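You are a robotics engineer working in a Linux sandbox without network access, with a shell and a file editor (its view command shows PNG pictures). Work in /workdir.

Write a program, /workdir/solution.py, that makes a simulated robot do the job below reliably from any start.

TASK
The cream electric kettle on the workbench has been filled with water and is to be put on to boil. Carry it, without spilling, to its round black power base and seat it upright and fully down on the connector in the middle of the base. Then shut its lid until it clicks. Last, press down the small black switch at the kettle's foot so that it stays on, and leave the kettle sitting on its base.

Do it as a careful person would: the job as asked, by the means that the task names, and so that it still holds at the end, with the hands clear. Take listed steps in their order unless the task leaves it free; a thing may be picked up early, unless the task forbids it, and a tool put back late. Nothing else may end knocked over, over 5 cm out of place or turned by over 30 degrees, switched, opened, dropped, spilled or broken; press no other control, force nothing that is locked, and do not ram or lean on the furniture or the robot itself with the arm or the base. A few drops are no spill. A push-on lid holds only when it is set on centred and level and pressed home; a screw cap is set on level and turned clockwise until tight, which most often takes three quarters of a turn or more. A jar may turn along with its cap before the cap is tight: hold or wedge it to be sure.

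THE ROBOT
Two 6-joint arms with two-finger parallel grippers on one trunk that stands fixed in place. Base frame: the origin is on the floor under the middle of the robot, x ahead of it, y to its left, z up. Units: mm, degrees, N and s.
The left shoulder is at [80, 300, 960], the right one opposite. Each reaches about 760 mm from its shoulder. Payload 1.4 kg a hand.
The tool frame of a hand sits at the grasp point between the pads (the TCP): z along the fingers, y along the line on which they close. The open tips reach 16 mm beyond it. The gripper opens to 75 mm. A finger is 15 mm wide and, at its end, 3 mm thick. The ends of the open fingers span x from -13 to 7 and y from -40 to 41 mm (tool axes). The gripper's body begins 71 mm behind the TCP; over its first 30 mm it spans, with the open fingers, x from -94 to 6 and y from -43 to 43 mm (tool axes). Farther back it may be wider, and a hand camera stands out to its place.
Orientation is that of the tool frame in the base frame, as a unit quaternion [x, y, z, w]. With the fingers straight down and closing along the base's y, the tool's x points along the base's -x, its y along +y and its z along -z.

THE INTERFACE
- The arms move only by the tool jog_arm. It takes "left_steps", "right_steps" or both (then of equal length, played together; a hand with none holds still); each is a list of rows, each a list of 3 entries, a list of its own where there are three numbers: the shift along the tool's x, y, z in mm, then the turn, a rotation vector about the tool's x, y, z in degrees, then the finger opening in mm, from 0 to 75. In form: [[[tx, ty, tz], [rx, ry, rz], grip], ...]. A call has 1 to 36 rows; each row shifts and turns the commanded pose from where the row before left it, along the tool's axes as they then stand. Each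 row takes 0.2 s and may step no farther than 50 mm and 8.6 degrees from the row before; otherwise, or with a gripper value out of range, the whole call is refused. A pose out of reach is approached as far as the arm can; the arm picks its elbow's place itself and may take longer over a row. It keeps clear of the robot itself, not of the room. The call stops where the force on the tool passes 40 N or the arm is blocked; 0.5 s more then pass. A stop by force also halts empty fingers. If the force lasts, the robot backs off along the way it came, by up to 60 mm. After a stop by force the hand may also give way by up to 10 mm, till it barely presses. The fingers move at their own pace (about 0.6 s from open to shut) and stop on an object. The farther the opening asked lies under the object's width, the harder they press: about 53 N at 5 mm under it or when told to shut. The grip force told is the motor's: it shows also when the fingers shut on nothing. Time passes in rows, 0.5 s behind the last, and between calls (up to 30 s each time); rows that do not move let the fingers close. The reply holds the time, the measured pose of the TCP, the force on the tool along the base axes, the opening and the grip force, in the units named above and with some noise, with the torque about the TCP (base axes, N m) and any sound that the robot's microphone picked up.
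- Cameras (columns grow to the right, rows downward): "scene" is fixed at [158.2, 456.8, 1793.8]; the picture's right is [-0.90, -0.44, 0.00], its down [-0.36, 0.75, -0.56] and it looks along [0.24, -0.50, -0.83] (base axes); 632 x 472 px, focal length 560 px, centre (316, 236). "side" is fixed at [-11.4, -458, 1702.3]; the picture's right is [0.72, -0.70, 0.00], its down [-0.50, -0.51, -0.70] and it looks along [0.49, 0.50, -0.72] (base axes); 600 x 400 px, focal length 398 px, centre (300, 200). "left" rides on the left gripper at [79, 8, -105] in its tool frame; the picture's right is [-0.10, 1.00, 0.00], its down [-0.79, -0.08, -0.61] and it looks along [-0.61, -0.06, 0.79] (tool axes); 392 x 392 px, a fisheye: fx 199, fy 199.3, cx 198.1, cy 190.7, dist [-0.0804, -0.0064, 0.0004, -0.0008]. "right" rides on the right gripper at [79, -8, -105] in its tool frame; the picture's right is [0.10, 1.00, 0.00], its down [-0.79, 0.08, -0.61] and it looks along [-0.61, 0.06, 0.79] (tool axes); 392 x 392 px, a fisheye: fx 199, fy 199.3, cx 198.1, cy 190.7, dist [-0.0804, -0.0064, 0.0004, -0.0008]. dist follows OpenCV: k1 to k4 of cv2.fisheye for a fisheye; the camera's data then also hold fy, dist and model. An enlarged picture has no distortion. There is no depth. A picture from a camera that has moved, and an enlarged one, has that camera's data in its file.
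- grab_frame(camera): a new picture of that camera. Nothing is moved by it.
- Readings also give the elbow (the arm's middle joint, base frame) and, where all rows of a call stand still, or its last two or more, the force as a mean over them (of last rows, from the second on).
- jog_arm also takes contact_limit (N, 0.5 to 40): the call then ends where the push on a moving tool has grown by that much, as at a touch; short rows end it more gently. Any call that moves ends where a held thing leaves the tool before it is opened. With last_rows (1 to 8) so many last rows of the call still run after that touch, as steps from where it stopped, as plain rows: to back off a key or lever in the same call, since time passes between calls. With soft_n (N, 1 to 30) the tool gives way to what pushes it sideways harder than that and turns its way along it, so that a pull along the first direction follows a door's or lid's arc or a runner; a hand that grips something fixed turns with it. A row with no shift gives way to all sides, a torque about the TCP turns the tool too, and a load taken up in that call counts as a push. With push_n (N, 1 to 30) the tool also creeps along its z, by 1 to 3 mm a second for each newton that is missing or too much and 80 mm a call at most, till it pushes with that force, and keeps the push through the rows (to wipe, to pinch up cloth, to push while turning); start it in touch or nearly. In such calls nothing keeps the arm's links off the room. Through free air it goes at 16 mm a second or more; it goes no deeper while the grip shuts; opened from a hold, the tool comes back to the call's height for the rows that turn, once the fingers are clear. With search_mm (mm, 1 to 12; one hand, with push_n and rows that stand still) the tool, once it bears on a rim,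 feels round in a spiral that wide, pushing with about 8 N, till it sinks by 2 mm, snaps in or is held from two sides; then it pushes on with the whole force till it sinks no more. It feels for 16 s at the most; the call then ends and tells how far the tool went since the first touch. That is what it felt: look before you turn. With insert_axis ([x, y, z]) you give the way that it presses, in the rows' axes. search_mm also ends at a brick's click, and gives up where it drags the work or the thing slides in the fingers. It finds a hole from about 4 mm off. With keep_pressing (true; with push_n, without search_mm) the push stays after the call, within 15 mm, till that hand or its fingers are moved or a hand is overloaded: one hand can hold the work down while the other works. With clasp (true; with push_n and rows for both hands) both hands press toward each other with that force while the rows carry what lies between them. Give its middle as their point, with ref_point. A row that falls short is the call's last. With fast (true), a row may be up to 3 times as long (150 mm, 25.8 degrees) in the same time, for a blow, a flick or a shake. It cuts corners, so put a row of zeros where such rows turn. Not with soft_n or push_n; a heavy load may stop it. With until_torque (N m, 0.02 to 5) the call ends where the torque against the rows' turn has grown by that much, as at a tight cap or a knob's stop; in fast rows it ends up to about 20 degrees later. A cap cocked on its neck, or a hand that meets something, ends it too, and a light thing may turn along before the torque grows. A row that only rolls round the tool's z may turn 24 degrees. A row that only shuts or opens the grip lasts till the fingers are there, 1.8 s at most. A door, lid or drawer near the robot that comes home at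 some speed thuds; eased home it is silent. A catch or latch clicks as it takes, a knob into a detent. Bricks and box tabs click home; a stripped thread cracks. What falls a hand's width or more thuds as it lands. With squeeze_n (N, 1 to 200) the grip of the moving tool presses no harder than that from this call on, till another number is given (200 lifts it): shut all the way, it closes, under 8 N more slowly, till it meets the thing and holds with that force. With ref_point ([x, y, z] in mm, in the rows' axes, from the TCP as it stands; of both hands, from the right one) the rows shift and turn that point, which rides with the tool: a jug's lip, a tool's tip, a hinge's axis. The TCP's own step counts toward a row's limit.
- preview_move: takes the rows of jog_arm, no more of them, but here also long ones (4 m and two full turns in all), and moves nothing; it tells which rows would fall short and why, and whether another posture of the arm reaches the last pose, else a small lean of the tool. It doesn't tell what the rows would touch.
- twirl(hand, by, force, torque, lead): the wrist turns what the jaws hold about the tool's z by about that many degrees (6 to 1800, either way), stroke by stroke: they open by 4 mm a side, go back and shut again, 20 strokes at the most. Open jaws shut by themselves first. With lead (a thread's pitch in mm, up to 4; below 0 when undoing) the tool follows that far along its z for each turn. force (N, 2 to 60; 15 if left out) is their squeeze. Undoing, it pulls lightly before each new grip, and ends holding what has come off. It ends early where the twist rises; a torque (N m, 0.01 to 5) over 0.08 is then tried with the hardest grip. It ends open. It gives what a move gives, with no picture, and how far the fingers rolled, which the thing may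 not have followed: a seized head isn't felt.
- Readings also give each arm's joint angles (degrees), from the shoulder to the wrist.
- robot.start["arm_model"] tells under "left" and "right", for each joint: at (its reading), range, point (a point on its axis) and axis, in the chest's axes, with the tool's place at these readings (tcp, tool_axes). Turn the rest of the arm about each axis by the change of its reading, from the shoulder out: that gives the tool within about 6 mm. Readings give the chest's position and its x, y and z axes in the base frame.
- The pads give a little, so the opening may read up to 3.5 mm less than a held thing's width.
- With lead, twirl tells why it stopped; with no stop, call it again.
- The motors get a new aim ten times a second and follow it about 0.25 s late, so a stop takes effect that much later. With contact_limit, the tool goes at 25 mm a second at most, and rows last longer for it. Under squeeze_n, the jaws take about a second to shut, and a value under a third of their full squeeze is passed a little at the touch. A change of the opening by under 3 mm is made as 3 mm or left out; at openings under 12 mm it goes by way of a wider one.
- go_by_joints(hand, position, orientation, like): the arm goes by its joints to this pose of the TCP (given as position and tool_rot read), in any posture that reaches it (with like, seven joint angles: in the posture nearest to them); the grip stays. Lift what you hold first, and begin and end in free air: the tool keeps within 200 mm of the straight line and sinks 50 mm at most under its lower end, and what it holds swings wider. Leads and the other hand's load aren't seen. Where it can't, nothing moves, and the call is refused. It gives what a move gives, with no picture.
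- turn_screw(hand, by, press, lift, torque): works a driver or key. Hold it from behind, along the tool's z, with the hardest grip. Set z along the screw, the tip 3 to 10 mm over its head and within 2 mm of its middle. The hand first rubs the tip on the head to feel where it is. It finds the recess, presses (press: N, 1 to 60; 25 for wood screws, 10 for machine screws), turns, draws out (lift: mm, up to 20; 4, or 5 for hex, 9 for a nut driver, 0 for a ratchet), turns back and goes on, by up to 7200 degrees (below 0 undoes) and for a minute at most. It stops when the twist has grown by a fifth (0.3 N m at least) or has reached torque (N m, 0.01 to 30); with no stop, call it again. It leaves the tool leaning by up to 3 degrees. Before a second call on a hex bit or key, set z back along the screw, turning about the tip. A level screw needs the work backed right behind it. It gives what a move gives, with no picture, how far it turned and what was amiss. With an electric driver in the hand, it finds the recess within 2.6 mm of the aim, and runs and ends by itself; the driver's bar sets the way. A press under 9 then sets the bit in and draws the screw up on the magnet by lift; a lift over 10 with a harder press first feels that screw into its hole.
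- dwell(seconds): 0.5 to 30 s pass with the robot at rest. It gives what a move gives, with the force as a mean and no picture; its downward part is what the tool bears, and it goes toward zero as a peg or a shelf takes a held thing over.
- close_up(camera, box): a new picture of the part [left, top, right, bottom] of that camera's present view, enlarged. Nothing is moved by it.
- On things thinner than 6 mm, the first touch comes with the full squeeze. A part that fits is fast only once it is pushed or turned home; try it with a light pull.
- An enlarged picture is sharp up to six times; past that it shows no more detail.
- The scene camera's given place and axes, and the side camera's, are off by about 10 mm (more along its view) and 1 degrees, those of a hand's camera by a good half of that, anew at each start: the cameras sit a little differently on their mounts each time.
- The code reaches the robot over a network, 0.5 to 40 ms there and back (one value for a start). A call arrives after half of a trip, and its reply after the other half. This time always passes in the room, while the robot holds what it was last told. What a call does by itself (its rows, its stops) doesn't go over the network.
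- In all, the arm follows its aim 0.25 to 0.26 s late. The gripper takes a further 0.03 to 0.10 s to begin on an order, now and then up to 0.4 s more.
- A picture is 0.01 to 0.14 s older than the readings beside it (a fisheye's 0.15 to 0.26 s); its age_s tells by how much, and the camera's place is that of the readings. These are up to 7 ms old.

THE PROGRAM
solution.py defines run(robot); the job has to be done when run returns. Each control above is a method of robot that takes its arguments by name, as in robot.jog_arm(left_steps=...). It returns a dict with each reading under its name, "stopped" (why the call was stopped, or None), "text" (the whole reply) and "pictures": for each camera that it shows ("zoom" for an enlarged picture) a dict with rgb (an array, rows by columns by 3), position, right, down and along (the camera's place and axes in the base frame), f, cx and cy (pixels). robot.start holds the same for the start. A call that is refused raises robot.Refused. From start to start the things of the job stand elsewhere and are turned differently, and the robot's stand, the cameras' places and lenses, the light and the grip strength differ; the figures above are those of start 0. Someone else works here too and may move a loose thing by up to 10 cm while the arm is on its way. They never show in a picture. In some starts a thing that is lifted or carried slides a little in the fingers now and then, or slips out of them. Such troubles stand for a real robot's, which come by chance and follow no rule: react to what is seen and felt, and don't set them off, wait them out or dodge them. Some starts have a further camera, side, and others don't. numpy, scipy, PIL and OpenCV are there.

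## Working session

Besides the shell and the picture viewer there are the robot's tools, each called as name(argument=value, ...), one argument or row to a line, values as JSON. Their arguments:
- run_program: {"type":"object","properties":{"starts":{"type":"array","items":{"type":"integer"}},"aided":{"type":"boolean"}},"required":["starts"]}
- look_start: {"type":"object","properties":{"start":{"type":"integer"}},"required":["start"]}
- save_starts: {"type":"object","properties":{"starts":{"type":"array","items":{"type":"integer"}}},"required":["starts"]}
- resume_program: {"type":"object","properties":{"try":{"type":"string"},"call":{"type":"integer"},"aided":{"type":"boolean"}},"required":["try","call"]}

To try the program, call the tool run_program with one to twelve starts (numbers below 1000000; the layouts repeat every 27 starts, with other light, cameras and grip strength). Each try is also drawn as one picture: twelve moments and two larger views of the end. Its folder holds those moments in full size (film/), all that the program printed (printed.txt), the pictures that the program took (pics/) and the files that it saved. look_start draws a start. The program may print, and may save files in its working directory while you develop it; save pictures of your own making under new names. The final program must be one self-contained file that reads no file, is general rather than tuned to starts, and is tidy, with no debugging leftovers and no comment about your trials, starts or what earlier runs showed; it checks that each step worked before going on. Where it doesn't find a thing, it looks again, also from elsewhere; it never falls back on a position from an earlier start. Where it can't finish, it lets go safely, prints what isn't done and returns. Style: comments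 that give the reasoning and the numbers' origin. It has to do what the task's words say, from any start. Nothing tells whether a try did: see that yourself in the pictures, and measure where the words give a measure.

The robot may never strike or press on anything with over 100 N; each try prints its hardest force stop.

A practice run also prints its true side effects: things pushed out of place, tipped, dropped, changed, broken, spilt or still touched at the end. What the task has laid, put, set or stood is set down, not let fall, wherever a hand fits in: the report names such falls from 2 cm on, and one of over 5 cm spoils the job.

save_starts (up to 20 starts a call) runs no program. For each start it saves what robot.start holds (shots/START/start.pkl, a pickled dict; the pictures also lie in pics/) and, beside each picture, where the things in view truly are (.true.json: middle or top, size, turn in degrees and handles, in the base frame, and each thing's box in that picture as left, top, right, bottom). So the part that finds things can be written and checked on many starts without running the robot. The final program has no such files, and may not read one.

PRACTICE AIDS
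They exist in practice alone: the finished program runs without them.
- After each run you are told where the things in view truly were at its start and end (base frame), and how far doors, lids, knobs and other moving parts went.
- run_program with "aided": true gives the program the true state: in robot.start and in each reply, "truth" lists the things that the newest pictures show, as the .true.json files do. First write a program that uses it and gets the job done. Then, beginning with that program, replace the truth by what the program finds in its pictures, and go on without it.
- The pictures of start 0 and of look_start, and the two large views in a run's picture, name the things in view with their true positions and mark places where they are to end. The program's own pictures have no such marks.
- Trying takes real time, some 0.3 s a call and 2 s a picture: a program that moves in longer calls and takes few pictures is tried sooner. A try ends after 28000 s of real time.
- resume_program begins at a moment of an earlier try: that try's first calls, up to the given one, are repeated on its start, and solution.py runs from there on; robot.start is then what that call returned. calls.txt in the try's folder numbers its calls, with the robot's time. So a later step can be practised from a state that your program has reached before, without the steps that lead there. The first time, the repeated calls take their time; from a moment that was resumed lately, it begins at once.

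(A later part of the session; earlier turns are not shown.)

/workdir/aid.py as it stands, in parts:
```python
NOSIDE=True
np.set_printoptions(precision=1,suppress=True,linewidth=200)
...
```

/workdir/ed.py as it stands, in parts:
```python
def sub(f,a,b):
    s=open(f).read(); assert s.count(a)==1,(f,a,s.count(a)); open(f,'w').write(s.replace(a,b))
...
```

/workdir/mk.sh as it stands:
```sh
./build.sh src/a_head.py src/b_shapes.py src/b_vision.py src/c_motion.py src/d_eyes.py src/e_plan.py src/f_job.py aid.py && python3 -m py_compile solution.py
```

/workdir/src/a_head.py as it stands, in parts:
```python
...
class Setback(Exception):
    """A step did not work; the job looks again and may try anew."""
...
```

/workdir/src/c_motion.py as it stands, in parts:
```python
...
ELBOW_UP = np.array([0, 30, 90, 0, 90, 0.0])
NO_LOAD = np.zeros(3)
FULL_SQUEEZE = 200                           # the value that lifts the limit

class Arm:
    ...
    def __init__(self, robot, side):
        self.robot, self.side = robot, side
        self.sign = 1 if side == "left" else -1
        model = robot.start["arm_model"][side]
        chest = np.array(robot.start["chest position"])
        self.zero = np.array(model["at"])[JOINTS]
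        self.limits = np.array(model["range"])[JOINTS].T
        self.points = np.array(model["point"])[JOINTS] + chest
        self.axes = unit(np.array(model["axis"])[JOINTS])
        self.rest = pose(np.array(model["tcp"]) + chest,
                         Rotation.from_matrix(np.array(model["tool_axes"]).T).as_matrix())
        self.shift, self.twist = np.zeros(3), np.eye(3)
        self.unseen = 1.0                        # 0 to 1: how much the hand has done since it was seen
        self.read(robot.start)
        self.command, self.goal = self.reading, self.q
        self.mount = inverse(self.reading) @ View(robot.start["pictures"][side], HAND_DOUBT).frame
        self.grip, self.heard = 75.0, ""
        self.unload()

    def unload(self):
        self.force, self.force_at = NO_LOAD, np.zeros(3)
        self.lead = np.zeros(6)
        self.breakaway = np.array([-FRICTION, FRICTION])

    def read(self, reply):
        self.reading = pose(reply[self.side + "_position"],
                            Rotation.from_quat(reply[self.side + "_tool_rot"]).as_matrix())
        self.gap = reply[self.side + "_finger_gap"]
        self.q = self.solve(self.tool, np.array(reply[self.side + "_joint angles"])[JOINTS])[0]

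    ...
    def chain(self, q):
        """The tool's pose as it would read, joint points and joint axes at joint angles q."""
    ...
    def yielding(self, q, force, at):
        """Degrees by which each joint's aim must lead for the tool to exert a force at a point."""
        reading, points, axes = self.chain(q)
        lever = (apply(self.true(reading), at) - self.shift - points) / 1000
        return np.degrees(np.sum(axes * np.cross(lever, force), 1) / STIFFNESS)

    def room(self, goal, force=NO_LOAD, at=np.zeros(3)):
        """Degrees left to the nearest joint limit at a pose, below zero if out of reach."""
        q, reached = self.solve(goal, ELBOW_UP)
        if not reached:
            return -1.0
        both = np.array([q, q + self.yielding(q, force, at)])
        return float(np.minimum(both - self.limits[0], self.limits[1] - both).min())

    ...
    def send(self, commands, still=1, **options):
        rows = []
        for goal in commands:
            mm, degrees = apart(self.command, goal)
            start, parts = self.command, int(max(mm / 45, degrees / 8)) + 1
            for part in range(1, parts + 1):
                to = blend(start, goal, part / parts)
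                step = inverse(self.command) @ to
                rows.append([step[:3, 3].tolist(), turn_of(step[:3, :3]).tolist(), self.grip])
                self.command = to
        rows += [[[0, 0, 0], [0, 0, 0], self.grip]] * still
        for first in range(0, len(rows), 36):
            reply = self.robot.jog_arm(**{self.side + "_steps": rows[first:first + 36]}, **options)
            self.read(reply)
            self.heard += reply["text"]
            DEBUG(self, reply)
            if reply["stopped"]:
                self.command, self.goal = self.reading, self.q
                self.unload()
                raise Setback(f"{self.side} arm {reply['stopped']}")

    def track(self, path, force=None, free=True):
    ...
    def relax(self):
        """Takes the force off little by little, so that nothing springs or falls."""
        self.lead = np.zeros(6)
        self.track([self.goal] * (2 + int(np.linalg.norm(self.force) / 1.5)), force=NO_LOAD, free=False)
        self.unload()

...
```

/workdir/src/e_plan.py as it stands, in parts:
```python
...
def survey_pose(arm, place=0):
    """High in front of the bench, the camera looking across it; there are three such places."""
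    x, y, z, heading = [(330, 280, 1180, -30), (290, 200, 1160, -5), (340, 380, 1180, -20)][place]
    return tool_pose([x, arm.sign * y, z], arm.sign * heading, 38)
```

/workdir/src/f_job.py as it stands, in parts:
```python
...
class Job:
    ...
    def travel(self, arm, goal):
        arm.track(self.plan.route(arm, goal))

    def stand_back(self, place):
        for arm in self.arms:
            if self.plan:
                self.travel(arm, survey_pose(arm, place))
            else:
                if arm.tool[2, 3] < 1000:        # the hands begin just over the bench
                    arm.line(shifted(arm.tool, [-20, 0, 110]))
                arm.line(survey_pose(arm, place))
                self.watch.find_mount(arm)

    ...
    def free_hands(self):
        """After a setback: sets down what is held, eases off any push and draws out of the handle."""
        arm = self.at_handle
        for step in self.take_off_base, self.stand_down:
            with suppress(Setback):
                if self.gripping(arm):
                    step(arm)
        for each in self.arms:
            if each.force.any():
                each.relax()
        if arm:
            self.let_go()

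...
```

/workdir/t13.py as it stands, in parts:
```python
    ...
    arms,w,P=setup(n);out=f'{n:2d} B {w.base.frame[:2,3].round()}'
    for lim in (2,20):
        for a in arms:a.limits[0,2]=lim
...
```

```bash
cd /workdir && cat ed.py && cp -r src src_bak2 && python3 - <<'E'
from ed import *
f='src/c_motion.py'
sub(f,'''            if reply["stopped"]:
                self.command, self.goal = self.reading, self.q
                self.unload()
                raise Setback(f"{self.side} arm {reply['stopped']}")
''','''            if reply["stopped"] or "out of reach" in reply["text"]:
                if -self.force @ reply[self.side + "_contact_force"] < self.force @ self.force / 2:
                    self.unload()                # it no longer bears what it did
                self.halt()
                if commands or reply["stopped"]:
                    raise Setback(f"the {self.side} arm {reply['stopped'] or 'fell short of its goal'}")

    def restate(self, command):
        """Names the commanded pose outright: rows only add to it, so a call that ends early loses track of it."""
        self.command = command
        with suppress(self.robot.Refused):
            self.read(self.robot.go_by_joints(
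                hand=self.side, position=command[:3, 3].tolist(), like=np.insert(self.q, 2, 0).tolist(),
                orientation=Rotation.from_matrix(command[:3, :3]).as_quat().tolist()))

    def halt(self):
        """Stays where it has got to."""
        self.goal, self.lead = self.q, np.zeros(6)
        self.restate(self.chain(self.q + self.yielding(self.q, self.force, self.force_at))[0])
''')
sub(f,'''        self.points = np.array(model["point"])''','''        self.limits[0, 2] = ELBOW_ROOM[0][0]
        self.points = np.array(model["point"])''')
sub(f,'''NO_LOAD = np.zeros(3)
''','''# The elbow is straight at 14 degrees. Under 45, friction reads as a force near the 40 N stop,
# so these angles count as little room: (angles, room).
ELBOW_ROOM = (20, 45, 175), (0, 3, 133)
NO_LOAD = np.zeros(3)
''')
sub(f,'''        return float(np.minimum(both - self.limits[0], self.limits[1] - both).min())''',
'''        return min(np.minimum(both - self.limits[0], self.limits[1] - both).min(), np.interp(q[2], *ELBOW_ROOM))''')
f='src/f_job.py'
sub(f,'''            if each.force.any():
                each.relax()
''','''            if each.force.any():                 # a hand that lost its load has sprung up: it stays there
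                each.unload()
                each.halt()
''')
sub(f,'''                self.travel(arm, survey_pose(arm, place))
            else:''','''                self.travel(arm, survey_pose(arm, place))
                arm.restate(arm.command)
            else:''')
E
./mk.sh; sed -i 's/for lim in (2,20)/for lim in (20,)/' t13.py; python3 t13.py
```

```text
def sub(f,a,b):
    s=open(f).read(); assert s.count(a)==1,(f,a,s.count(a)); open(f,'w').write(s.replace(a,b))
def between(f,a,b,new):
    s=open(f).read(); assert s.count(a)==1,(f,a,s.count(a)); i=s.index(a); j=s.index(b,i); open(f,'w').write(s[:i]+new+s[j:])
 0 B [ 588. -180.] | l A True yaw -84>-175 ['el 96 F 21', 'el 76 F 24']
 1 B [ 597. -229.] | r B True yaw 178>150 ['el 106 F 20', 'el 127 F 21']
 2 B [ 655. -137.] | l A True yaw -94>-165 ['el 85 F 22', 'el 66 F 26']
 3 B [ 678. -136.] | l A False yaw -98>-165 ['el 104 F 21', 'el 129 F 21']
 4 B [673. -84.] | l A True yaw -85>-175 ['el 95 F 20', 'el 67 F 26']
 5 B [610. -71.] | r B True yaw -177>150 ['el 98 F 20', 'el 114 F 21']
 6 B [ 634. -167.] | r B True yaw 177>150 ['el 93 F 21', 'el 115 F 21']
 7 B [ 676. -177.] | r B True yaw 176>150 ['el 91 F 21', 'el 104 F 20']
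 8 B [ 623. -227.] | l A False yaw -95>180 ['el 80 F 22', 'el 109 F 21']
 9 B [ 586. -195.] | l A True yaw -93>-175 ['el 89 F 21', 'el 71 F 25']
10 B [ 686. -153.] | r B True yaw 176>150 ['el 79 F 23', 'el 100 F 20']
11 B [ 596. -199.] | l A True yaw -90>-175 ['el 89 F 21', 'el 68 F 25']
12 B [ 591. -224.] | r A False yaw -30>-75 ['el 104 F 20', 'el 132 F 22']
13 B [ 585. -199.] | r B True yaw -177>150 ['el 116 F 21', 'el 129 F 22']
14 B [613. -96.] | r B True yaw 179>150 ['el 116 F 21', 'el 117 F 21']
15 B [ 606. -155.] | l A True yaw -89>-175 ['el 85 F 21', 'el 76 F 23']
16 B [647. -75.] | l A True yaw -159>-175 ['el 116 F 21', 'el 79 F 23']
17 B [ 613. -220.] | l A False yaw -91>180 ['el 86 F 21', 'el 119 F 21']
18 B [ 500. -245.] | l A True yaw -143>-175 ['el 133 F 22', 'el 82 F 22']
19 B [ 613. -172.] | l A True yaw -87>-175 ['el 89 F 21', 'el 69 F 25']
20 B [ 592. -146.] | l A True yaw -151>-175 ['el 128 F 21', 'el 84 F 22']
21 B [ 618. -158.] | l A True yaw -90>-175 ['el 96 F 20', 'el 71 F 25']
22 B [ 624. -186.] | l A True yaw -89>-165 ['el 85 F 21', 'el 61 F 28']
23 B [ 613. -208.] | l A True yaw -87>-175 ['el 88 F 21', 'el 57 F 30']
24 B [ 650. -151.] | l A True yaw -97>-165 ['el 92 F 21', 'el 63 F 27']
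25 B [ 607. -225.] | l A False yaw -86>180 ['el 84 F 22', 'el 126 F 21']
26 B [ 529. -186.] | l A True yaw -170>-175 ['el 128 F 21', 'el 91 F 21']
```

```bash
cd /workdir && sed -i 's/^NOSIDE=True/NOSIDE=False/' aid.py && ./mk.sh && for n in $(seq 0 39); do [ -e shots/$n/pics/000_side.png ] && echo -n "$n "; done
```

```text
0 1 2 3 4 5 6 7 8 9 10 11 12 13 14 15 16 17 18 19 20 21 22 23 24 25 26 27 28 29 30 31 32 33 34 35 36 37 38 39 
```

run_program(
  starts=[2,3,7,8,12,17,23,24,25],
  aided=true,
)

```text
start 2: the program ran to its end; ended at 150 s after 154 calls; force stops 0; side effects: none; picture: runs/025_start2/film.png
truly, at the start (base frame, mm): kettle middle [636.0, 106.0, 951.0], turned -93.0 degrees; kettle base top [655.0, -137.0, 869.0], turned 98.0 degrees; kettle lid middle [635.0, 84.0, 1109.0], turned to 81.9 degrees (shut 0.0, open 82.0); kettle switch middle [538.0, 88.0, 875.0], turned to -0.0 degrees (shut 0.0, open 14.0); plastic sheet middle [585.0, 351.0, 854.0], turned -93.0 degrees; radio volume knob middle [558.0, -441.0, 908.0], turned to 0.0 degrees (shut 0.0, open 270.0); radio middle [613.0, -392.0, 949.0], turned -93.0 degrees; radio tuning knob middle [555.0, -488.0, 908.0], turned to 0.0 degrees (shut 0.0, open 270.0); blister mould middle [594.0, 496.0, 856.0], turned -93.0 degrees; tea drawer middle [632.0, -263.0, 717.0], slid to 0.0 (shut 0.0, open 330.0); kettle base middle [655.0, -137.0, 864.0], turned -82.0 degrees; scenery drawer middle [664.0, 266.0, 717.0], slid to 0.0 (shut 0.0, open 330.0); vacuum former vacuum key middle [730.0, 282.0, 895.0], slid to -0.0 (shut 0.0, open 3.0); vacuum former power switch middle [738.0, 432.0, 894.0], turned to -12.0 degrees (shut -12.0, open 12.0); battery charger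 volts knob middle [771.0, -319.0, 931.0], turned to 0.0 degrees (shut 0.0, open 270.0); battery charger power button middle [777.0, -315.0, 883.0], slid to -0.0 (shut 0.0, open 2.0)
truly, at the end (base frame, mm): kettle middle [624.0, -144.0, 967.0], turned -165.0 degrees; kettle base top [655.0, -137.0, 869.0], turned 98.0 degrees; kettle lid middle [651.0, -137.0, 1067.0], turned to -0.0 degrees (shut 0.0, open 82.0); kettle switch middle [577.0, -58.0, 881.0], turned to 14.0 degrees (shut 0.0, open 14.0); radio volume knob middle [558.0, -441.0, 908.0], turned to 0.0 degrees (shut 0.0, open 270.0); radio middle [613.0, -392.0, 949.0], turned -93.0 degrees; radio tuning knob middle [555.0, -488.0, 908.0], turned to 0.0 degrees (shut 0.0, open 270.0); plastic sheet middle [585.0, 351.0, 854.0], turned -93.0 degrees
truly, parts that move: kettle lid turns from 0 (shut) to 82 (open) degrees: 81.9 at the start, -0 to 81.9 on the way, -0 at the end; kettle switch turns from 0 (shut) to 14 (open) degrees: -0 at the start, -0 to 14 on the way, 14 at the end; radio volume knob turns from 0 (shut) to 270 (open) degrees: 0 at the start, 0 to 0 on the way, 0 at the end; radio tuning knob turns from 0 (shut) to 270 (open) degrees: 0 at the start, 0 to 0 on the way, 0 at the end; tea drawer slides from 0 (shut) to 330 (open) mm: 0 at the start, 0 to 0 on the way, 0 at the end; scenery drawer slides from 0 (shut) to 330 (open) mm: 0 at the start, 0 to 0 on the way, 0 at the end; vacuum former vacuum key slides from 0 (shut) to 3 (open) mm: -0 at the start, -0 to -0 on the way, -0 at the end; vacuum former power switch turns from -12 (shut) to 12 (open) degrees: -12 at the start, -12 to -12 on the way, -12 at the end
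The kettle sits on its base, shut and switched on.

start 3: the program ran to its end; ended at 154 s after 151 calls; force stops 0; side effects: none; picture: runs/025_start3/film.png
truly, at the start (base frame, mm): kettle middle [559.0, 81.0, 950.0], turned -98.0 degrees; kettle base top [678.0, -136.0, 868.0], turned 93.0 degrees; kettle lid middle [557.0, 60.0, 1108.0], turned to 81.9 degrees (shut 0.0, open 82.0); kettle switch middle [461.0, 71.0, 874.0], turned to -0.0 degrees (shut 0.0, open 14.0); plastic sheet middle [547.0, 327.0, 853.0], turned -87.0 degrees; blister mould middle [538.0, 472.0, 855.0], turned -87.0 degrees; radio volume knob middle [612.0, -463.0, 907.0], turned to 0.0 degrees (shut 0.0, open 270.0); radio middle [660.0, -408.0, 948.0], turned -87.0 degrees; scenery drawer middle [634.0, 252.0, 716.0], slid to 0.0 (shut 0.0, open 330.0); radio tuning knob middle [614.0, -509.0, 907.0], turned to 0.0 degrees (shut 0.0, open 270.0); tea drawer middle [665.0, -277.0, 716.0], slid to 0.0 (shut 0.0, open 330.0); kettle base middle [678.0, -136.0, 863.0], turned -87.0 degrees; filament spool middle [539.0, 637.0, 884.0], turned 123.0 degrees; vacuum former middle [806.0, 342.0, 898.0], turned -87.0 degrees; battery charger volts knob middle [809.0, -317.0, 930.0], turned to 0.0 degrees (shut 0.0, open 270.0); vacuum former lid middle [819.0, 342.0, 964.0], turned to -0.0 degrees (shut 0.0, open 100.0)
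truly, at the end (base frame, mm): kettle middle [649.0, -144.0, 966.0], turned -164.0 degrees; kettle base top [678.0, -136.0, 868.0], turned 93.0 degrees; kettle lid middle [676.0, -137.0, 1066.0], turned to -0.0 degrees (shut 0.0, open 82.0); kettle switch middle [600.0, -58.0, 880.0], turned to 14.0 degrees (shut 0.0, open 14.0); plastic sheet middle [547.0, 327.0, 853.0], turned -87.0 degrees; radio middle [660.0, -408.0, 948.0], turned -87.0 degrees; radio volume knob middle [612.0, -463.0, 907.0], turned to 0.0 degrees (shut 0.0, open 270.0); blister mould middle [538.0, 472.0, 855.0], turned -87.0 degrees; radio tuning knob middle [614.0, -509.0, 907.0], turned to 0.0 degrees (shut 0.0, open 270.0)
truly, parts that move: kettle lid turns from 0 (shut) to 82 (open) degrees: 81.9 at the start, -0 to 82 on the way, -0 at the end; kettle switch turns from 0 (shut) to 14 (open) degrees: -0 at the start, -0 to 14 on the way, 14 at the end; radio volume knob turns from 0 (shut) to 270 (open) degrees: 0 at the start, 0 to 0 on the way, 0 at the end; scenery drawer slides from 0 (shut) to 330 (open) mm: 0 at the start, 0 to 0 on the way, 0 at the end; radio tuning knob turns from 0 (shut) to 270 (open) degrees: 0 at the start, 0 to 0 on the way, 0 at the end; tea drawer slides from 0 (shut) to 330 (open) mm: 0 at the start, 0 to 0 on the way, 0 at the end; battery charger volts knob turns from 0 (shut) to 270 (open) degrees: 0 at the start, 0 to 0 on the way, 0 at the end; vacuum former lid turns from 0 (shut) to 100 (open) degrees: -0 at the start, -0 to -0 on the way, -0 at the end
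The kettle sits on its base, shut and switched on.

start 7: the program ran to its end; ended at 268 s after 253 calls; force stops 0; side effects: none; picture: runs/025_start7/film.png
truly, at the start (base frame, mm): kettle middle [597.0, 53.0, 957.0], turned 176.0 degrees; kettle base top [676.0, -177.0, 876.0], turned -81.0 degrees; kettle lid middle [575.0, 54.0, 1115.0], turned to 81.9 degrees (shut 0.0, open 82.0); kettle switch middle [580.0, 151.0, 881.0], turned to -0.0 degrees (shut 0.0, open 14.0); plastic sheet middle [587.0, 312.0, 860.0], turned -89.0 degrees; blister mould middle [586.0, 457.0, 862.0], turned -89.0 degrees; radio volume knob middle [615.0, -480.0, 915.0], turned to 0.0 degrees (shut 0.0, open 270.0); radio middle [666.0, -427.0, 955.0], turned -89.0 degrees; kettle base middle [676.0, -177.0, 871.0], turned 99.0 degrees; radio tuning knob middle [615.0, -527.0, 915.0], turned to 0.0 degrees (shut 0.0, open 270.0); tea drawer middle [676.0, -297.0, 724.0], slid to 0.0 (shut 0.0, open 330.0); scenery drawer middle [671.0, 233.0, 724.0], slid to 0.0 (shut 0.0, open 330.0); vacuum former vacuum key middle [736.0, 253.0, 901.0], slid to -0.0 (shut 0.0, open 3.0); vacuum former power switch middle [734.0, 403.0, 901.0], turned to -12.0 degrees (shut -12.0, open 12.0); filament spool middle [594.0, 622.0, 892.0], turned 121.0 degrees; battery charger volts knob middle [818.0, -343.0, 937.0], turned to 0.0 degrees (shut 0.0, open 270.0)
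truly, at the end (base frame, mm): kettle middle [648.0, -164.0, 973.0], turned 150.0 degrees; kettle lid middle [672.0, -179.0, 1074.0], turned to -0.0 degrees (shut 0.0, open 82.0); kettle switch middle [676.0, -70.0, 888.0], turned to 14.0 degrees (shut 0.0, open 14.0); plastic sheet middle [587.0, 312.0, 860.0], turned -89.0 degrees; radio volume knob middle [615.0, -480.0, 915.0], turned to 0.0 degrees (shut 0.0, open 270.0); radio middle [666.0, -427.0, 955.0], turned -89.0 degrees; blister mould middle [586.0, 457.0, 862.0], turned -89.0 degrees
truly, parts that move: kettle lid turns from 0 (shut) to 82 (open) degrees: 81.9 at the start, -0 to 82 on the way, -0 at the end; kettle switch turns from 0 (shut) to 14 (open) degrees: -0 at the start, -0 to 14 on the way, 14 at the end; radio volume knob turns from 0 (shut) to 270 (open) degrees: 0 at the start, 0 to 0 on the way, 0 at the end; radio tuning knob turns from 0 (shut) to 270 (open) degrees: 0 at the start, 0 to 0 on the way, 0 at the end; tea drawer slides from 0 (shut) to 330 (open) mm: 0 at the start, 0 to 0 on the way, 0 at the end; scenery drawer slides from 0 (shut) to 330 (open) mm: 0 at the start, 0 to 0 on the way, 0 at the end; vacuum former vacuum key slides from 0 (shut) to 3 (open) mm: -0 at the start, -0 to -0 on the way, -0 at the end; vacuum former power switch turns from -12 (shut) to 12 (open) degrees: -12 at the start, -12 to -12 on the way, -12 at the end
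Setback: the kettle has slipped out of the fingers
The kettle sits on its base, shut and switched on.

start 8: the program ran to its end; ended at 241 s after 257 calls; force stops 0; side effects: none; picture: runs/025_start8/film.png
truly, at the start (base frame, mm): kettle middle [590.0, 24.0, 954.0], turned -94.0 degrees; kettle base top [623.0, -227.0, 872.0], turned -107.0 degrees; kettle lid middle [589.0, 3.0, 1112.0], turned to 81.9 degrees (shut 0.0, open 82.0); kettle switch middle [492.0, 8.0, 878.0], turned to -0.0 degrees (shut 0.0, open 14.0); plastic sheet middle [544.0, 270.0, 857.0], turned -94.0 degrees; blister mould middle [556.0, 415.0, 859.0], turned -94.0 degrees; kettle base middle [623.0, -227.0, 867.0], turned 73.0 degrees; radio middle [559.0, -473.0, 952.0], turned -94.0 degrees; radio volume knob middle [504.0, -521.0, 912.0], turned to 0.0 degrees (shut 0.0, open 270.0); tea drawer middle [581.0, -344.0, 721.0], slid to 0.0 (shut 0.0, open 330.0); radio tuning knob middle [500.0, -568.0, 912.0], turned to 0.0 degrees (shut 0.0, open 270.0); scenery drawer middle [621.0, 184.0, 720.0], slid to 0.0 (shut 0.0, open 330.0); vacuum former power switch middle [699.0, 348.0, 897.0], turned to -12.0 degrees (shut -12.0, open 12.0); vacuum former vacuum key middle [688.0, 199.0, 898.0], slid to -0.0 (shut 0.0, open 3.0); filament spool middle [578.0, 579.0, 888.0], turned 116.0 degrees; battery charger volts knob middle [718.0, -403.0, 934.0], turned to 0.0 degrees (shut 0.0, open 270.0)
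truly, at the end (base frame, mm): kettle middle [598.0, -207.0, 970.0], turned 140.0 degrees; kettle lid middle [619.0, -225.0, 1070.0], turned to -0.0 degrees (shut 0.0, open 82.0); kettle switch middle [641.0, -118.0, 884.0], turned to 14.0 degrees (shut 0.0, open 14.0); plastic sheet middle [544.0, 270.0, 857.0], turned -94.0 degrees; blister mould middle [556.0, 415.0, 859.0], turned -94.0 degrees; radio middle [559.0, -473.0, 952.0], turned -94.0 degrees; radio volume knob middle [504.0, -521.0, 912.0], turned to 0.0 degrees (shut 0.0, open 270.0)
truly, parts that move: kettle lid turns from 0 (shut) to 82 (open) degrees: 81.9 at the start, -0 to 82 on the way, -0 at the end; kettle switch turns from 0 (shut) to 14 (open) degrees: -0 at the start, -0 to 14 on the way, 14 at the end; radio volume knob turns from 0 (shut) to 270 (open) degrees: 0 at the start, 0 to 0 on the way, 0 at the end; tea drawer slides from 0 (shut) to 330 (open) mm: 0 at the start, 0 to 0 on the way, 0 at the end; radio tuning knob turns from 0 (shut) to 270 (open) degrees: 0 at the start, 0 to 0 on the way, 0 at the end; scenery drawer slides from 0 (shut) to 330 (open) mm: 0 at the start, 0 to 0 on the way, 0 at the end; vacuum former power switch turns from -12 (shut) to 12 (open) degrees: -12 at the start, -12 to -12 on the way, -12 at the end; vacuum former vacuum key slides from 0 (shut) to 3 (open) mm: -0 at the start, -0 to -0 on the way, -0 at the end
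The kettle sits on its base, shut and switched on.

start 12: the program ran to its end; ended at 817 s after 696 calls; force stops 0; side effects: kettle tipped; picture: runs/025_start12/film.png
truly, at the start (base frame, mm): kettle middle [462.0, 53.0, 963.0], turned -30.0 degrees; kettle base top [591.0, -224.0, 882.0], turned -9.0 degrees; kettle lid middle [481.0, 43.0, 1121.0], turned to 81.9 degrees (shut 0.0, open 82.0); kettle switch middle [434.0, -42.0, 887.0], turned to -0.0 degrees (shut 0.0, open 14.0); plastic sheet middle [454.0, 262.0, 866.0], turned -88.0 degrees; blister mould middle [449.0, 407.0, 869.0], turned -88.0 degrees; kettle base middle [591.0, -224.0, 877.0], turned 171.0 degrees; vacuum former power switch middle [599.0, 357.0, 907.0], turned to -12.0 degrees (shut -12.0, open 12.0); tea drawer middle [558.0, -345.0, 730.0], slid to 0.0 (shut 0.0, open 330.0); vacuum former vacuum key middle [605.0, 207.0, 907.0], slid to -0.0 (shut 0.0, open 3.0); radio middle [550.0, -475.0, 961.0], turned -88.0 degrees; scenery drawer middle [540.0, 185.0, 730.0], slid to 0.0 (shut 0.0, open 330.0); radio volume knob middle [501.0, -529.0, 921.0], turned to 0.0 degrees (shut 0.0, open 270.0); filament spool middle [454.0, 572.0, 898.0], turned 122.0 degrees; radio tuning knob middle [502.0, -576.0, 921.0], turned to 0.0 degrees (shut 0.0, open 270.0); vacuum former middle [714.0, 270.0, 911.0], turned -88.0 degrees
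truly, at the end (base frame, mm): kettle middle [443.0, -39.0, 967.0], turned -80.0 degrees; kettle base top [591.0, -224.0, 882.0], turned -9.0 degrees; kettle lid middle [438.0, -158.0, 1073.0], turned to 82.0 degrees (shut 0.0, open 82.0); kettle switch middle [354.0, -15.0, 881.0], turned to -0.0 degrees (shut 0.0, open 14.0); radio middle [550.0, -475.0, 961.0], turned -88.0 degrees; radio volume knob middle [501.0, -529.0, 921.0], turned to 0.0 degrees (shut 0.0, open 270.0); radio tuning knob middle [502.0, -576.0, 921.0], turned to 0.0 degrees (shut 0.0, open 270.0); blister mould middle [449.0, 407.0, 869.0], turned -88.0 degrees; filament spool middle [454.0, 572.0, 898.0], turned 122.0 degrees; plastic sheet middle [454.0, 262.0, 866.0], turned -88.0 degrees; vacuum former power switch middle [599.0, 357.0, 907.0], turned to -12.0 degrees (shut -12.0, open 12.0); kettle base middle [591.0, -224.0, 877.0], turned 171.0 degrees; battery charger volts knob middle [701.0, -388.0, 943.0], turned to 0.0 degrees (shut 0.0, open 270.0); battery charger amps knob middle [704.0, -473.0, 943.0], turned to 0.0 degrees (shut 0.0, open 270.0)
truly, parts that move: kettle lid turns from 0 (shut) to 82 (open) degrees: 81.9 at the start, 81.8 to 82 on the way, 82 at the end; kettle switch turns from 0 (shut) to 14 (open) degrees: -0 at the start, -0 to -0 on the way, -0 at the end; vacuum former power switch turns from -12 (shut) to 12 (open) degrees: -12 at the start, -12 to -12 on the way, -12 at the end; tea drawer slides from 0 (shut) to 330 (open) mm: 0 at the start, 0 to 0 on the way, 0 at the end; vacuum former vacuum key slides from 0 (shut) to 3 (open) mm: -0 at the start, -0 to -0 on the way, -0 at the end; scenery drawer slides from 0 (shut) to 330 (open) mm: 0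 at the start, 0 to 0 on the way, 0 at the end; radio volume knob turns from 0 (shut) to 270 (open) degrees: 0 at the start, 0 to 0 on the way, 0 at the end; radio tuning knob turns from 0 (shut) to 270 (open) degrees: 0 at the start, 0 to 0 on the way, 0 at the end
Setback: the kettle was lost from view
Setback: the kettle and its base cannot be made out
Setback: the kettle and its base cannot be made out
Setback: the kettle and its base cannot be made out
Setback: the kettle and its base cannot be made out
Setback: the kettle and its base cannot be made out
Setback: the kettle and its base cannot be made out
Setback: the kettle and its base cannot be made out
Setback: the kettle and its base cannot be made out
Setback: the kettle and its base cannot be made out
Setback: the kettle and its base cannot be made out
Not done: seating the kettle on its base, shutting the lid, switching the kettle on

start 17: the program ran to its end; ended at 218 s after 236 calls; force stops 0; side effects: none; picture: runs/025_start17/film.png
truly, at the start (base frame, mm): kettle middle [557.0, 29.0, 959.0], turned -90.0 degrees; kettle base top [613.0, -220.0, 877.0], turned 176.0 degrees; kettle lid middle [557.0, 8.0, 1117.0], turned to 81.9 degrees (shut 0.0, open 82.0); kettle switch middle [460.0, 6.0, 883.0], turned to -0.0 degrees (shut 0.0, open 14.0); plastic sheet middle [493.0, 271.0, 862.0], turned -90.0 degrees; blister mould middle [493.0, 416.0, 864.0], turned -90.0 degrees; kettle base middle [613.0, -220.0, 872.0], turned -4.0 degrees; radio middle [562.0, -469.0, 957.0], turned -90.0 degrees; tea drawer middle [574.0, -339.0, 726.0], slid to 0.0 (shut 0.0, open 330.0); radio volume knob middle [510.0, -521.0, 917.0], turned to 0.0 degrees (shut 0.0, open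 270.0); vacuum former power switch middle [641.0, 361.0, 902.0], turned to -12.0 degrees (shut -12.0, open 12.0); vacuum former vacuum key middle [641.0, 211.0, 903.0], slid to -0.0 (shut 0.0, open 3.0); scenery drawer middle [576.0, 191.0, 725.0], slid to 0.0 (shut 0.0, open 330.0); radio tuning knob middle [510.0, -568.0, 917.0], turned to 0.0 degrees (shut 0.0, open 270.0); filament spool middle [504.0, 581.0, 893.0], turned 120.0 degrees; battery charger volts knob middle [716.0, -387.0, 939.0], turned to 0.0 degrees (shut 0.0, open 270.0)
truly, at the end (base frame, mm): kettle middle [587.0, -199.0, 975.0], turned 140.0 degrees; kettle base top [612.0, -219.0, 877.0], turned 176.0 degrees; kettle lid middle [608.0, -217.0, 1075.0], turned to -0.0 degrees (shut 0.0, open 82.0); kettle switch middle [631.0, -110.0, 889.0], turned to 14.0 degrees (shut 0.0, open 14.0); plastic sheet middle [493.0, 271.0, 862.0], turned -90.0 degrees; blister mould middle [493.0, 416.0, 864.0], turned -90.0 degrees; radio middle [562.0, -469.0, 957.0], turned -90.0 degrees; radio volume knob middle [510.0, -521.0, 917.0], turned to 0.0 degrees (shut 0.0, open 270.0); vacuum former power switch middle [641.0, 361.0, 902.0], turned to -12.0 degrees (shut -12.0, open 12.0); vacuum former vacuum key middle [641.0, 211.0, 903.0], slid to -0.0 (shut 0.0, open 3.0); kettle base middle [612.0, -219.0, 872.0], turned -4.0 degrees; radio tuning knob middle [510.0, -568.0, 917.0], turned to 0.0 degrees (shut 0.0, open 270.0); filament spool middle [504.0, 581.0, 893.0], turned 120.0 degrees
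truly, parts that move: kettle lid turns from 0 (shut) to 82 (open) degrees: 81.9 at the start, -0 to 81.9 on the way, -0 at the end; kettle switch turns from 0 (shut) to 14 (open) degrees: -0 at the start, -0 to 14 on the way, 14 at the end; tea drawer slides from 0 (shut) to 330 (open) mm: 0 at the start, 0 to 0 on the way, 0 at the end; radio volume knob turns from 0 (shut) to 270 (open) degrees: 0 at the start, 0 to 0 on the way, 0 at the end; vacuum former power switch turns from -12 (shut) to 12 (open) degrees: -12 at the start, -12 to -12 on the way, -12 at the end; vacuum former vacuum key slides from 0 (shut) to 3 (open) mm: -0 at the start, -0 to -0 on the way, -0 at the end; scenery drawer slides from 0 (shut) to 330 (open) mm: 0 at the start, 0 to 0 on the way, 0 at the end; radio tuning knob turns from 0 (shut) to 270 (open) degrees: 0 at the start, 0 to 0 on the way, 0 at the end
The kettle sits on its base, shut and switched on.

start 23: the program ran to its end; ended at 158 s after 161 calls; force stops 0; side effects: none; picture: runs/025_start23/film.png
truly, at the start (base frame, mm): kettle middle [547.0, 44.0, 961.0], turned -87.0 degrees; kettle base top [613.0, -208.0, 880.0], turned -171.0 degrees; kettle lid middle [548.0, 22.0, 1120.0], turned to 81.9 degrees (shut 0.0, open 82.0); kettle switch middle [452.0, 14.0, 886.0], turned to -0.0 degrees (shut 0.0, open 14.0); plastic sheet middle [468.0, 281.0, 865.0], turned -87.0 degrees; blister mould middle [459.0, 426.0, 867.0], turned -87.0 degrees; vacuum former power switch middle [610.0, 379.0, 905.0], turned to -12.0 degrees (shut -12.0, open 12.0); kettle base middle [613.0, -208.0, 875.0], turned 9.0 degrees; scenery drawer middle [556.0, 206.0, 728.0], slid to 0.0 (shut 0.0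, open 330.0); tea drawer middle [587.0, -323.0, 728.0], slid to 0.0 (shut 0.0, open 330.0); radio middle [583.0, -454.0, 960.0], turned -87.0 degrees; radio volume knob middle [535.0, -509.0, 919.0], turned to 0.0 degrees (shut 0.0, open 270.0); radio tuning knob middle [537.0, -555.0, 919.0], turned to 0.0 degrees (shut 0.0, open 270.0); filament spool middle [459.0, 591.0, 896.0], turned 123.0 degrees; vacuum former middle [727.0, 296.0, 910.0], turned -87.0 degrees; battery charger volts knob middle [731.0, -362.0, 942.0], turned to 0.0 degrees (shut 0.0, open 270.0)
truly, at the end (base frame, mm): kettle middle [580.0, -211.0, 977.0], turned -175.0 degrees; kettle lid middle [608.0, -209.0, 1078.0], turned to -0.0 degrees (shut 0.0, open 82.0); kettle switch middle [548.0, -118.0, 892.0], turned to 14.0 degrees (shut 0.0, open 14.0); plastic sheet middle [468.0, 281.0, 865.0], turned -87.0 degrees; blister mould middle [459.0, 426.0, 867.0], turned -87.0 degrees; radio middle [583.0, -454.0, 960.0], turned -87.0 degrees; vacuum former vacuum key middle [619.0, 230.0, 905.0], slid to -0.0 (shut 0.0, open 3.0); vacuum former power switch middle [610.0, 379.0, 905.0], turned to -12.0 degrees (shut -12.0, open 12.0); radio volume knob middle [535.0, -509.0, 919.0], turned to 0.0 degrees (shut 0.0, open 270.0); kettle base middle [613.0, -208.0, 875.0], turned 9.0 degrees; radio tuning knob middle [537.0, -555.0, 919.0], turned to 0.0 degrees (shut 0.0, open 270.0)
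truly, parts that move: kettle lid turns from 0 (shut) to 82 (open) degrees: 81.9 at the start, -0 to 81.9 on the way, -0 at the end; kettle switch turns from 0 (shut) to 14 (open) degrees: -0 at the start, -0 to 14 on the way, 14 at the end; vacuum former power switch turns from -12 (shut) to 12 (open) degrees: -12 at the start, -12 to -12 on the way, -12 at the end; scenery drawer slides from 0 (shut) to 330 (open) mm: 0 at the start, 0 to 0 on the way, 0 at the end; tea drawer slides from 0 (shut) to 330 (open) mm: 0 at the start, 0 to 0 on the way, 0 at the end; radio volume knob turns from 0 (shut) to 270 (open) degrees: 0 at the start, 0 to 0 on the way, 0 at the end; radio tuning knob turns from 0 (shut) to 270 (open) degrees: 0 at the start, 0 to 0 on the way, 0 at the end; battery charger volts knob turns from 0 (shut) to 270 (open) degrees: 0 at the start, 0 to 0 on the way, 0 at the end
The kettle sits on its base, shut and switched on.

start 24: the program ran to its end; ended at 292 s after 304 calls; force stops 0; side effects: none; picture: runs/025_start24/film.png
truly, at the start (base frame, mm): kettle middle [620.0, 99.0, 953.0], turned -97.0 degrees; kettle base top [650.0, -151.0, 872.0], turned -81.0 degrees; kettle lid middle [618.0, 77.0, 1111.0], turned to 81.9 degrees (shut 0.0, open 82.0); kettle switch middle [521.0, 87.0, 877.0], turned to -0.0 degrees (shut 0.0, open 14.0); radio volume knob middle [509.0, -442.0, 911.0], turned to 0.0 degrees (shut 0.0, open 270.0); plastic sheet middle [584.0, 347.0, 856.0], turned -97.0 degrees; radio middle [566.0, -397.0, 951.0], turned -97.0 degrees; radio tuning knob middle [503.0, -488.0, 911.0], turned to 0.0 degrees (shut 0.0, open 270.0); tea drawer middle [594.0, -269.0, 720.0], slid to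 0.0 (shut 0.0, open 330.0); blister mould middle [602.0, 491.0, 858.0], turned -97.0 degrees; kettle base middle [650.0, -151.0, 867.0], turned 99.0 degrees; scenery drawer middle [658.0, 257.0, 720.0], slid to 0.0 (shut 0.0, open 330.0); vacuum former vacuum key middle [725.0, 269.0, 897.0], slid to -0.0 (shut 0.0, open 3.0); battery charger volts knob middle [728.0, -333.0, 933.0], turned to 0.0 degrees (shut 0.0, open 270.0); battery charger power button middle [735.0, -330.0, 886.0], slid to -0.0 (shut 0.0, open 2.0); battery charger amps knob middle [718.0, -418.0, 933.0], turned to 0.0 degrees (shut 0.0, open 270.0)
truly, at the end (base frame, mm): kettle middle [618.0, -153.0, 969.0], turned -175.0 degrees; kettle lid middle [646.0, -151.0, 1070.0], turned to -0.0 degrees (shut 0.0, open 82.0); kettle switch middle [586.0, -60.0, 884.0], turned to 14.0 degrees (shut 0.0, open 14.0); radio middle [566.0, -397.0, 951.0], turned -97.0 degrees; radio volume knob middle [509.0, -442.0, 911.0], turned to 0.0 degrees (shut 0.0, open 270.0); radio tuning knob middle [503.0, -488.0, 911.0], turned to 0.0 degrees (shut 0.0, open 270.0); plastic sheet middle [584.0, 347.0, 856.0], turned -97.0 degrees
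truly, parts that move: kettle lid turns from 0 (shut) to 82 (open) degrees: 81.9 at the start, -0 to 81.9 on the way, -0 at the end; kettle switch turns from 0 (shut) to 14 (open) degrees: -0 at the start, -0 to 14 on the way, 14 at the end; radio volume knob turns from 0 (shut) to 270 (open) degrees: 0 at the start, 0 to 0 on the way, 0 at the end; radio tuning knob turns from 0 (shut) to 270 (open) degrees: 0 at the start, 0 to 0 on the way, 0 at the end; tea drawer slides from 0 (shut) to 330 (open) mm: 0 at the start, 0 to 0 on the way, 0 at the end; scenery drawer slides from 0 (shut) to 330 (open) mm: 0 at the start, 0 to 0 on the way, 0 at the end; vacuum former vacuum key slides from 0 (shut) to 3 (open) mm: -0 at the start, -0 to -0 on the way, -0 at the end; battery charger volts knob turns from 0 (shut) to 270 (open) degrees: 0 at the start, 0 to 0 on the way, 0 at the end
Setback: the kettle has slid in the fingers
Setback: the kettle has slid in the fingers
The kettle sits on its base, shut and switched on.

start 25: the program ran to its end; ended at 224 s after 232 calls; force stops 0; side effects: none; picture: runs/025_start25/film.png
truly, at the start (base frame, mm): kettle middle [528.0, 18.0, 963.0], turned -86.0 degrees; kettle base top [607.0, -225.0, 882.0], turned 174.0 degrees; kettle lid middle [530.0, -3.0, 1121.0], turned to 81.9 degrees (shut 0.0, open 82.0); kettle switch middle [434.0, -12.0, 887.0], turned to -0.0 degrees (shut 0.0, open 14.0); plastic sheet middle [490.0, 262.0, 866.0], turned -88.0 degrees; blister mould middle [484.0, 407.0, 868.0], turned -88.0 degrees; kettle base middle [607.0, -225.0, 877.0], turned -6.0 degrees; tea drawer middle [600.0, -343.0, 730.0], slid to 0.0 (shut 0.0, open 330.0); vacuum former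 vacuum key middle [641.0, 209.0, 907.0], slid to -0.0 (shut 0.0, open 3.0); scenery drawer middle [577.0, 186.0, 730.0], slid to 0.0 (shut 0.0, open 330.0); radio middle [594.0, -474.0, 961.0], turned -88.0 degrees; radio volume knob middle [545.0, -528.0, 921.0], turned to 0.0 degrees (shut 0.0, open 270.0); filament spool middle [486.0, 573.0, 898.0], turned 122.0 degrees; radio tuning knob middle [547.0, -575.0, 921.0], turned to 0.0 degrees (shut 0.0, open 270.0); vacuum former middle [750.0, 274.0, 911.0], turned -88.0 degrees; battery charger volts knob middle [744.0, -385.0, 943.0], turned to 0.0 degrees (shut 0.0, open 270.0)
truly, at the end (base frame, mm): kettle middle [579.0, -208.0, 979.0], turned 150.0 degrees; kettle base top [607.0, -225.0, 882.0], turned 174.0 degrees; kettle lid middle [603.0, -223.0, 1080.0], turned to -0.0 degrees (shut 0.0, open 82.0); kettle switch middle [606.0, -114.0, 894.0], turned to 14.0 degrees (shut 0.0, open 14.0); plastic sheet middle [490.0, 262.0, 866.0], turned -88.0 degrees; blister mould middle [484.0, 407.0, 868.0], turned -88.0 degrees; radio middle [594.0, -474.0, 961.0], turned -88.0 degrees; vacuum former power switch middle [634.0, 359.0, 907.0], turned to -12.0 degrees (shut -12.0, open 12.0); vacuum former vacuum key middle [641.0, 209.0, 907.0], slid to -0.0 (shut 0.0, open 3.0); kettle base middle [607.0, -225.0, 877.0], turned -6.0 degrees; radio volume knob middle [545.0, -528.0, 921.0], turned to 0.0 degrees (shut 0.0, open 270.0); filament spool middle [486.0, 573.0, 898.0], turned 122.0 degrees
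truly, parts that move: kettle lid turns from 0 (shut) to 82 (open) degrees: 81.9 at the start, -0 to 81.9 on the way, -0 at the end; kettle switch turns from 0 (shut) to 14 (open) degrees: -0 at the start, -0 to 14 on the way, 14 at the end; tea drawer slides from 0 (shut) to 330 (open) mm: 0 at the start, 0 to 0 on the way, 0 at the end; vacuum former vacuum key slides from 0 (shut) to 3 (open) mm: -0 at the start, -0 to -0 on the way, -0 at the end; scenery drawer slides from 0 (shut) to 330 (open) mm: 0 at the start, 0 to 0 on the way, 0 at the end; radio volume knob turns from 0 (shut) to 270 (open) degrees: 0 at the start, 0 to 0 on the way, 0 at the end; radio tuning knob turns from 0 (shut) to 270 (open) degrees: 0 at the start, 0 to 0 on the way, 0 at the end; battery charger volts knob turns from 0 (shut) to 270 (open) degrees: 0 at the start, 0 to 0 on the way, 0 at the end
The kettle sits on its base, shut and switched on.
```

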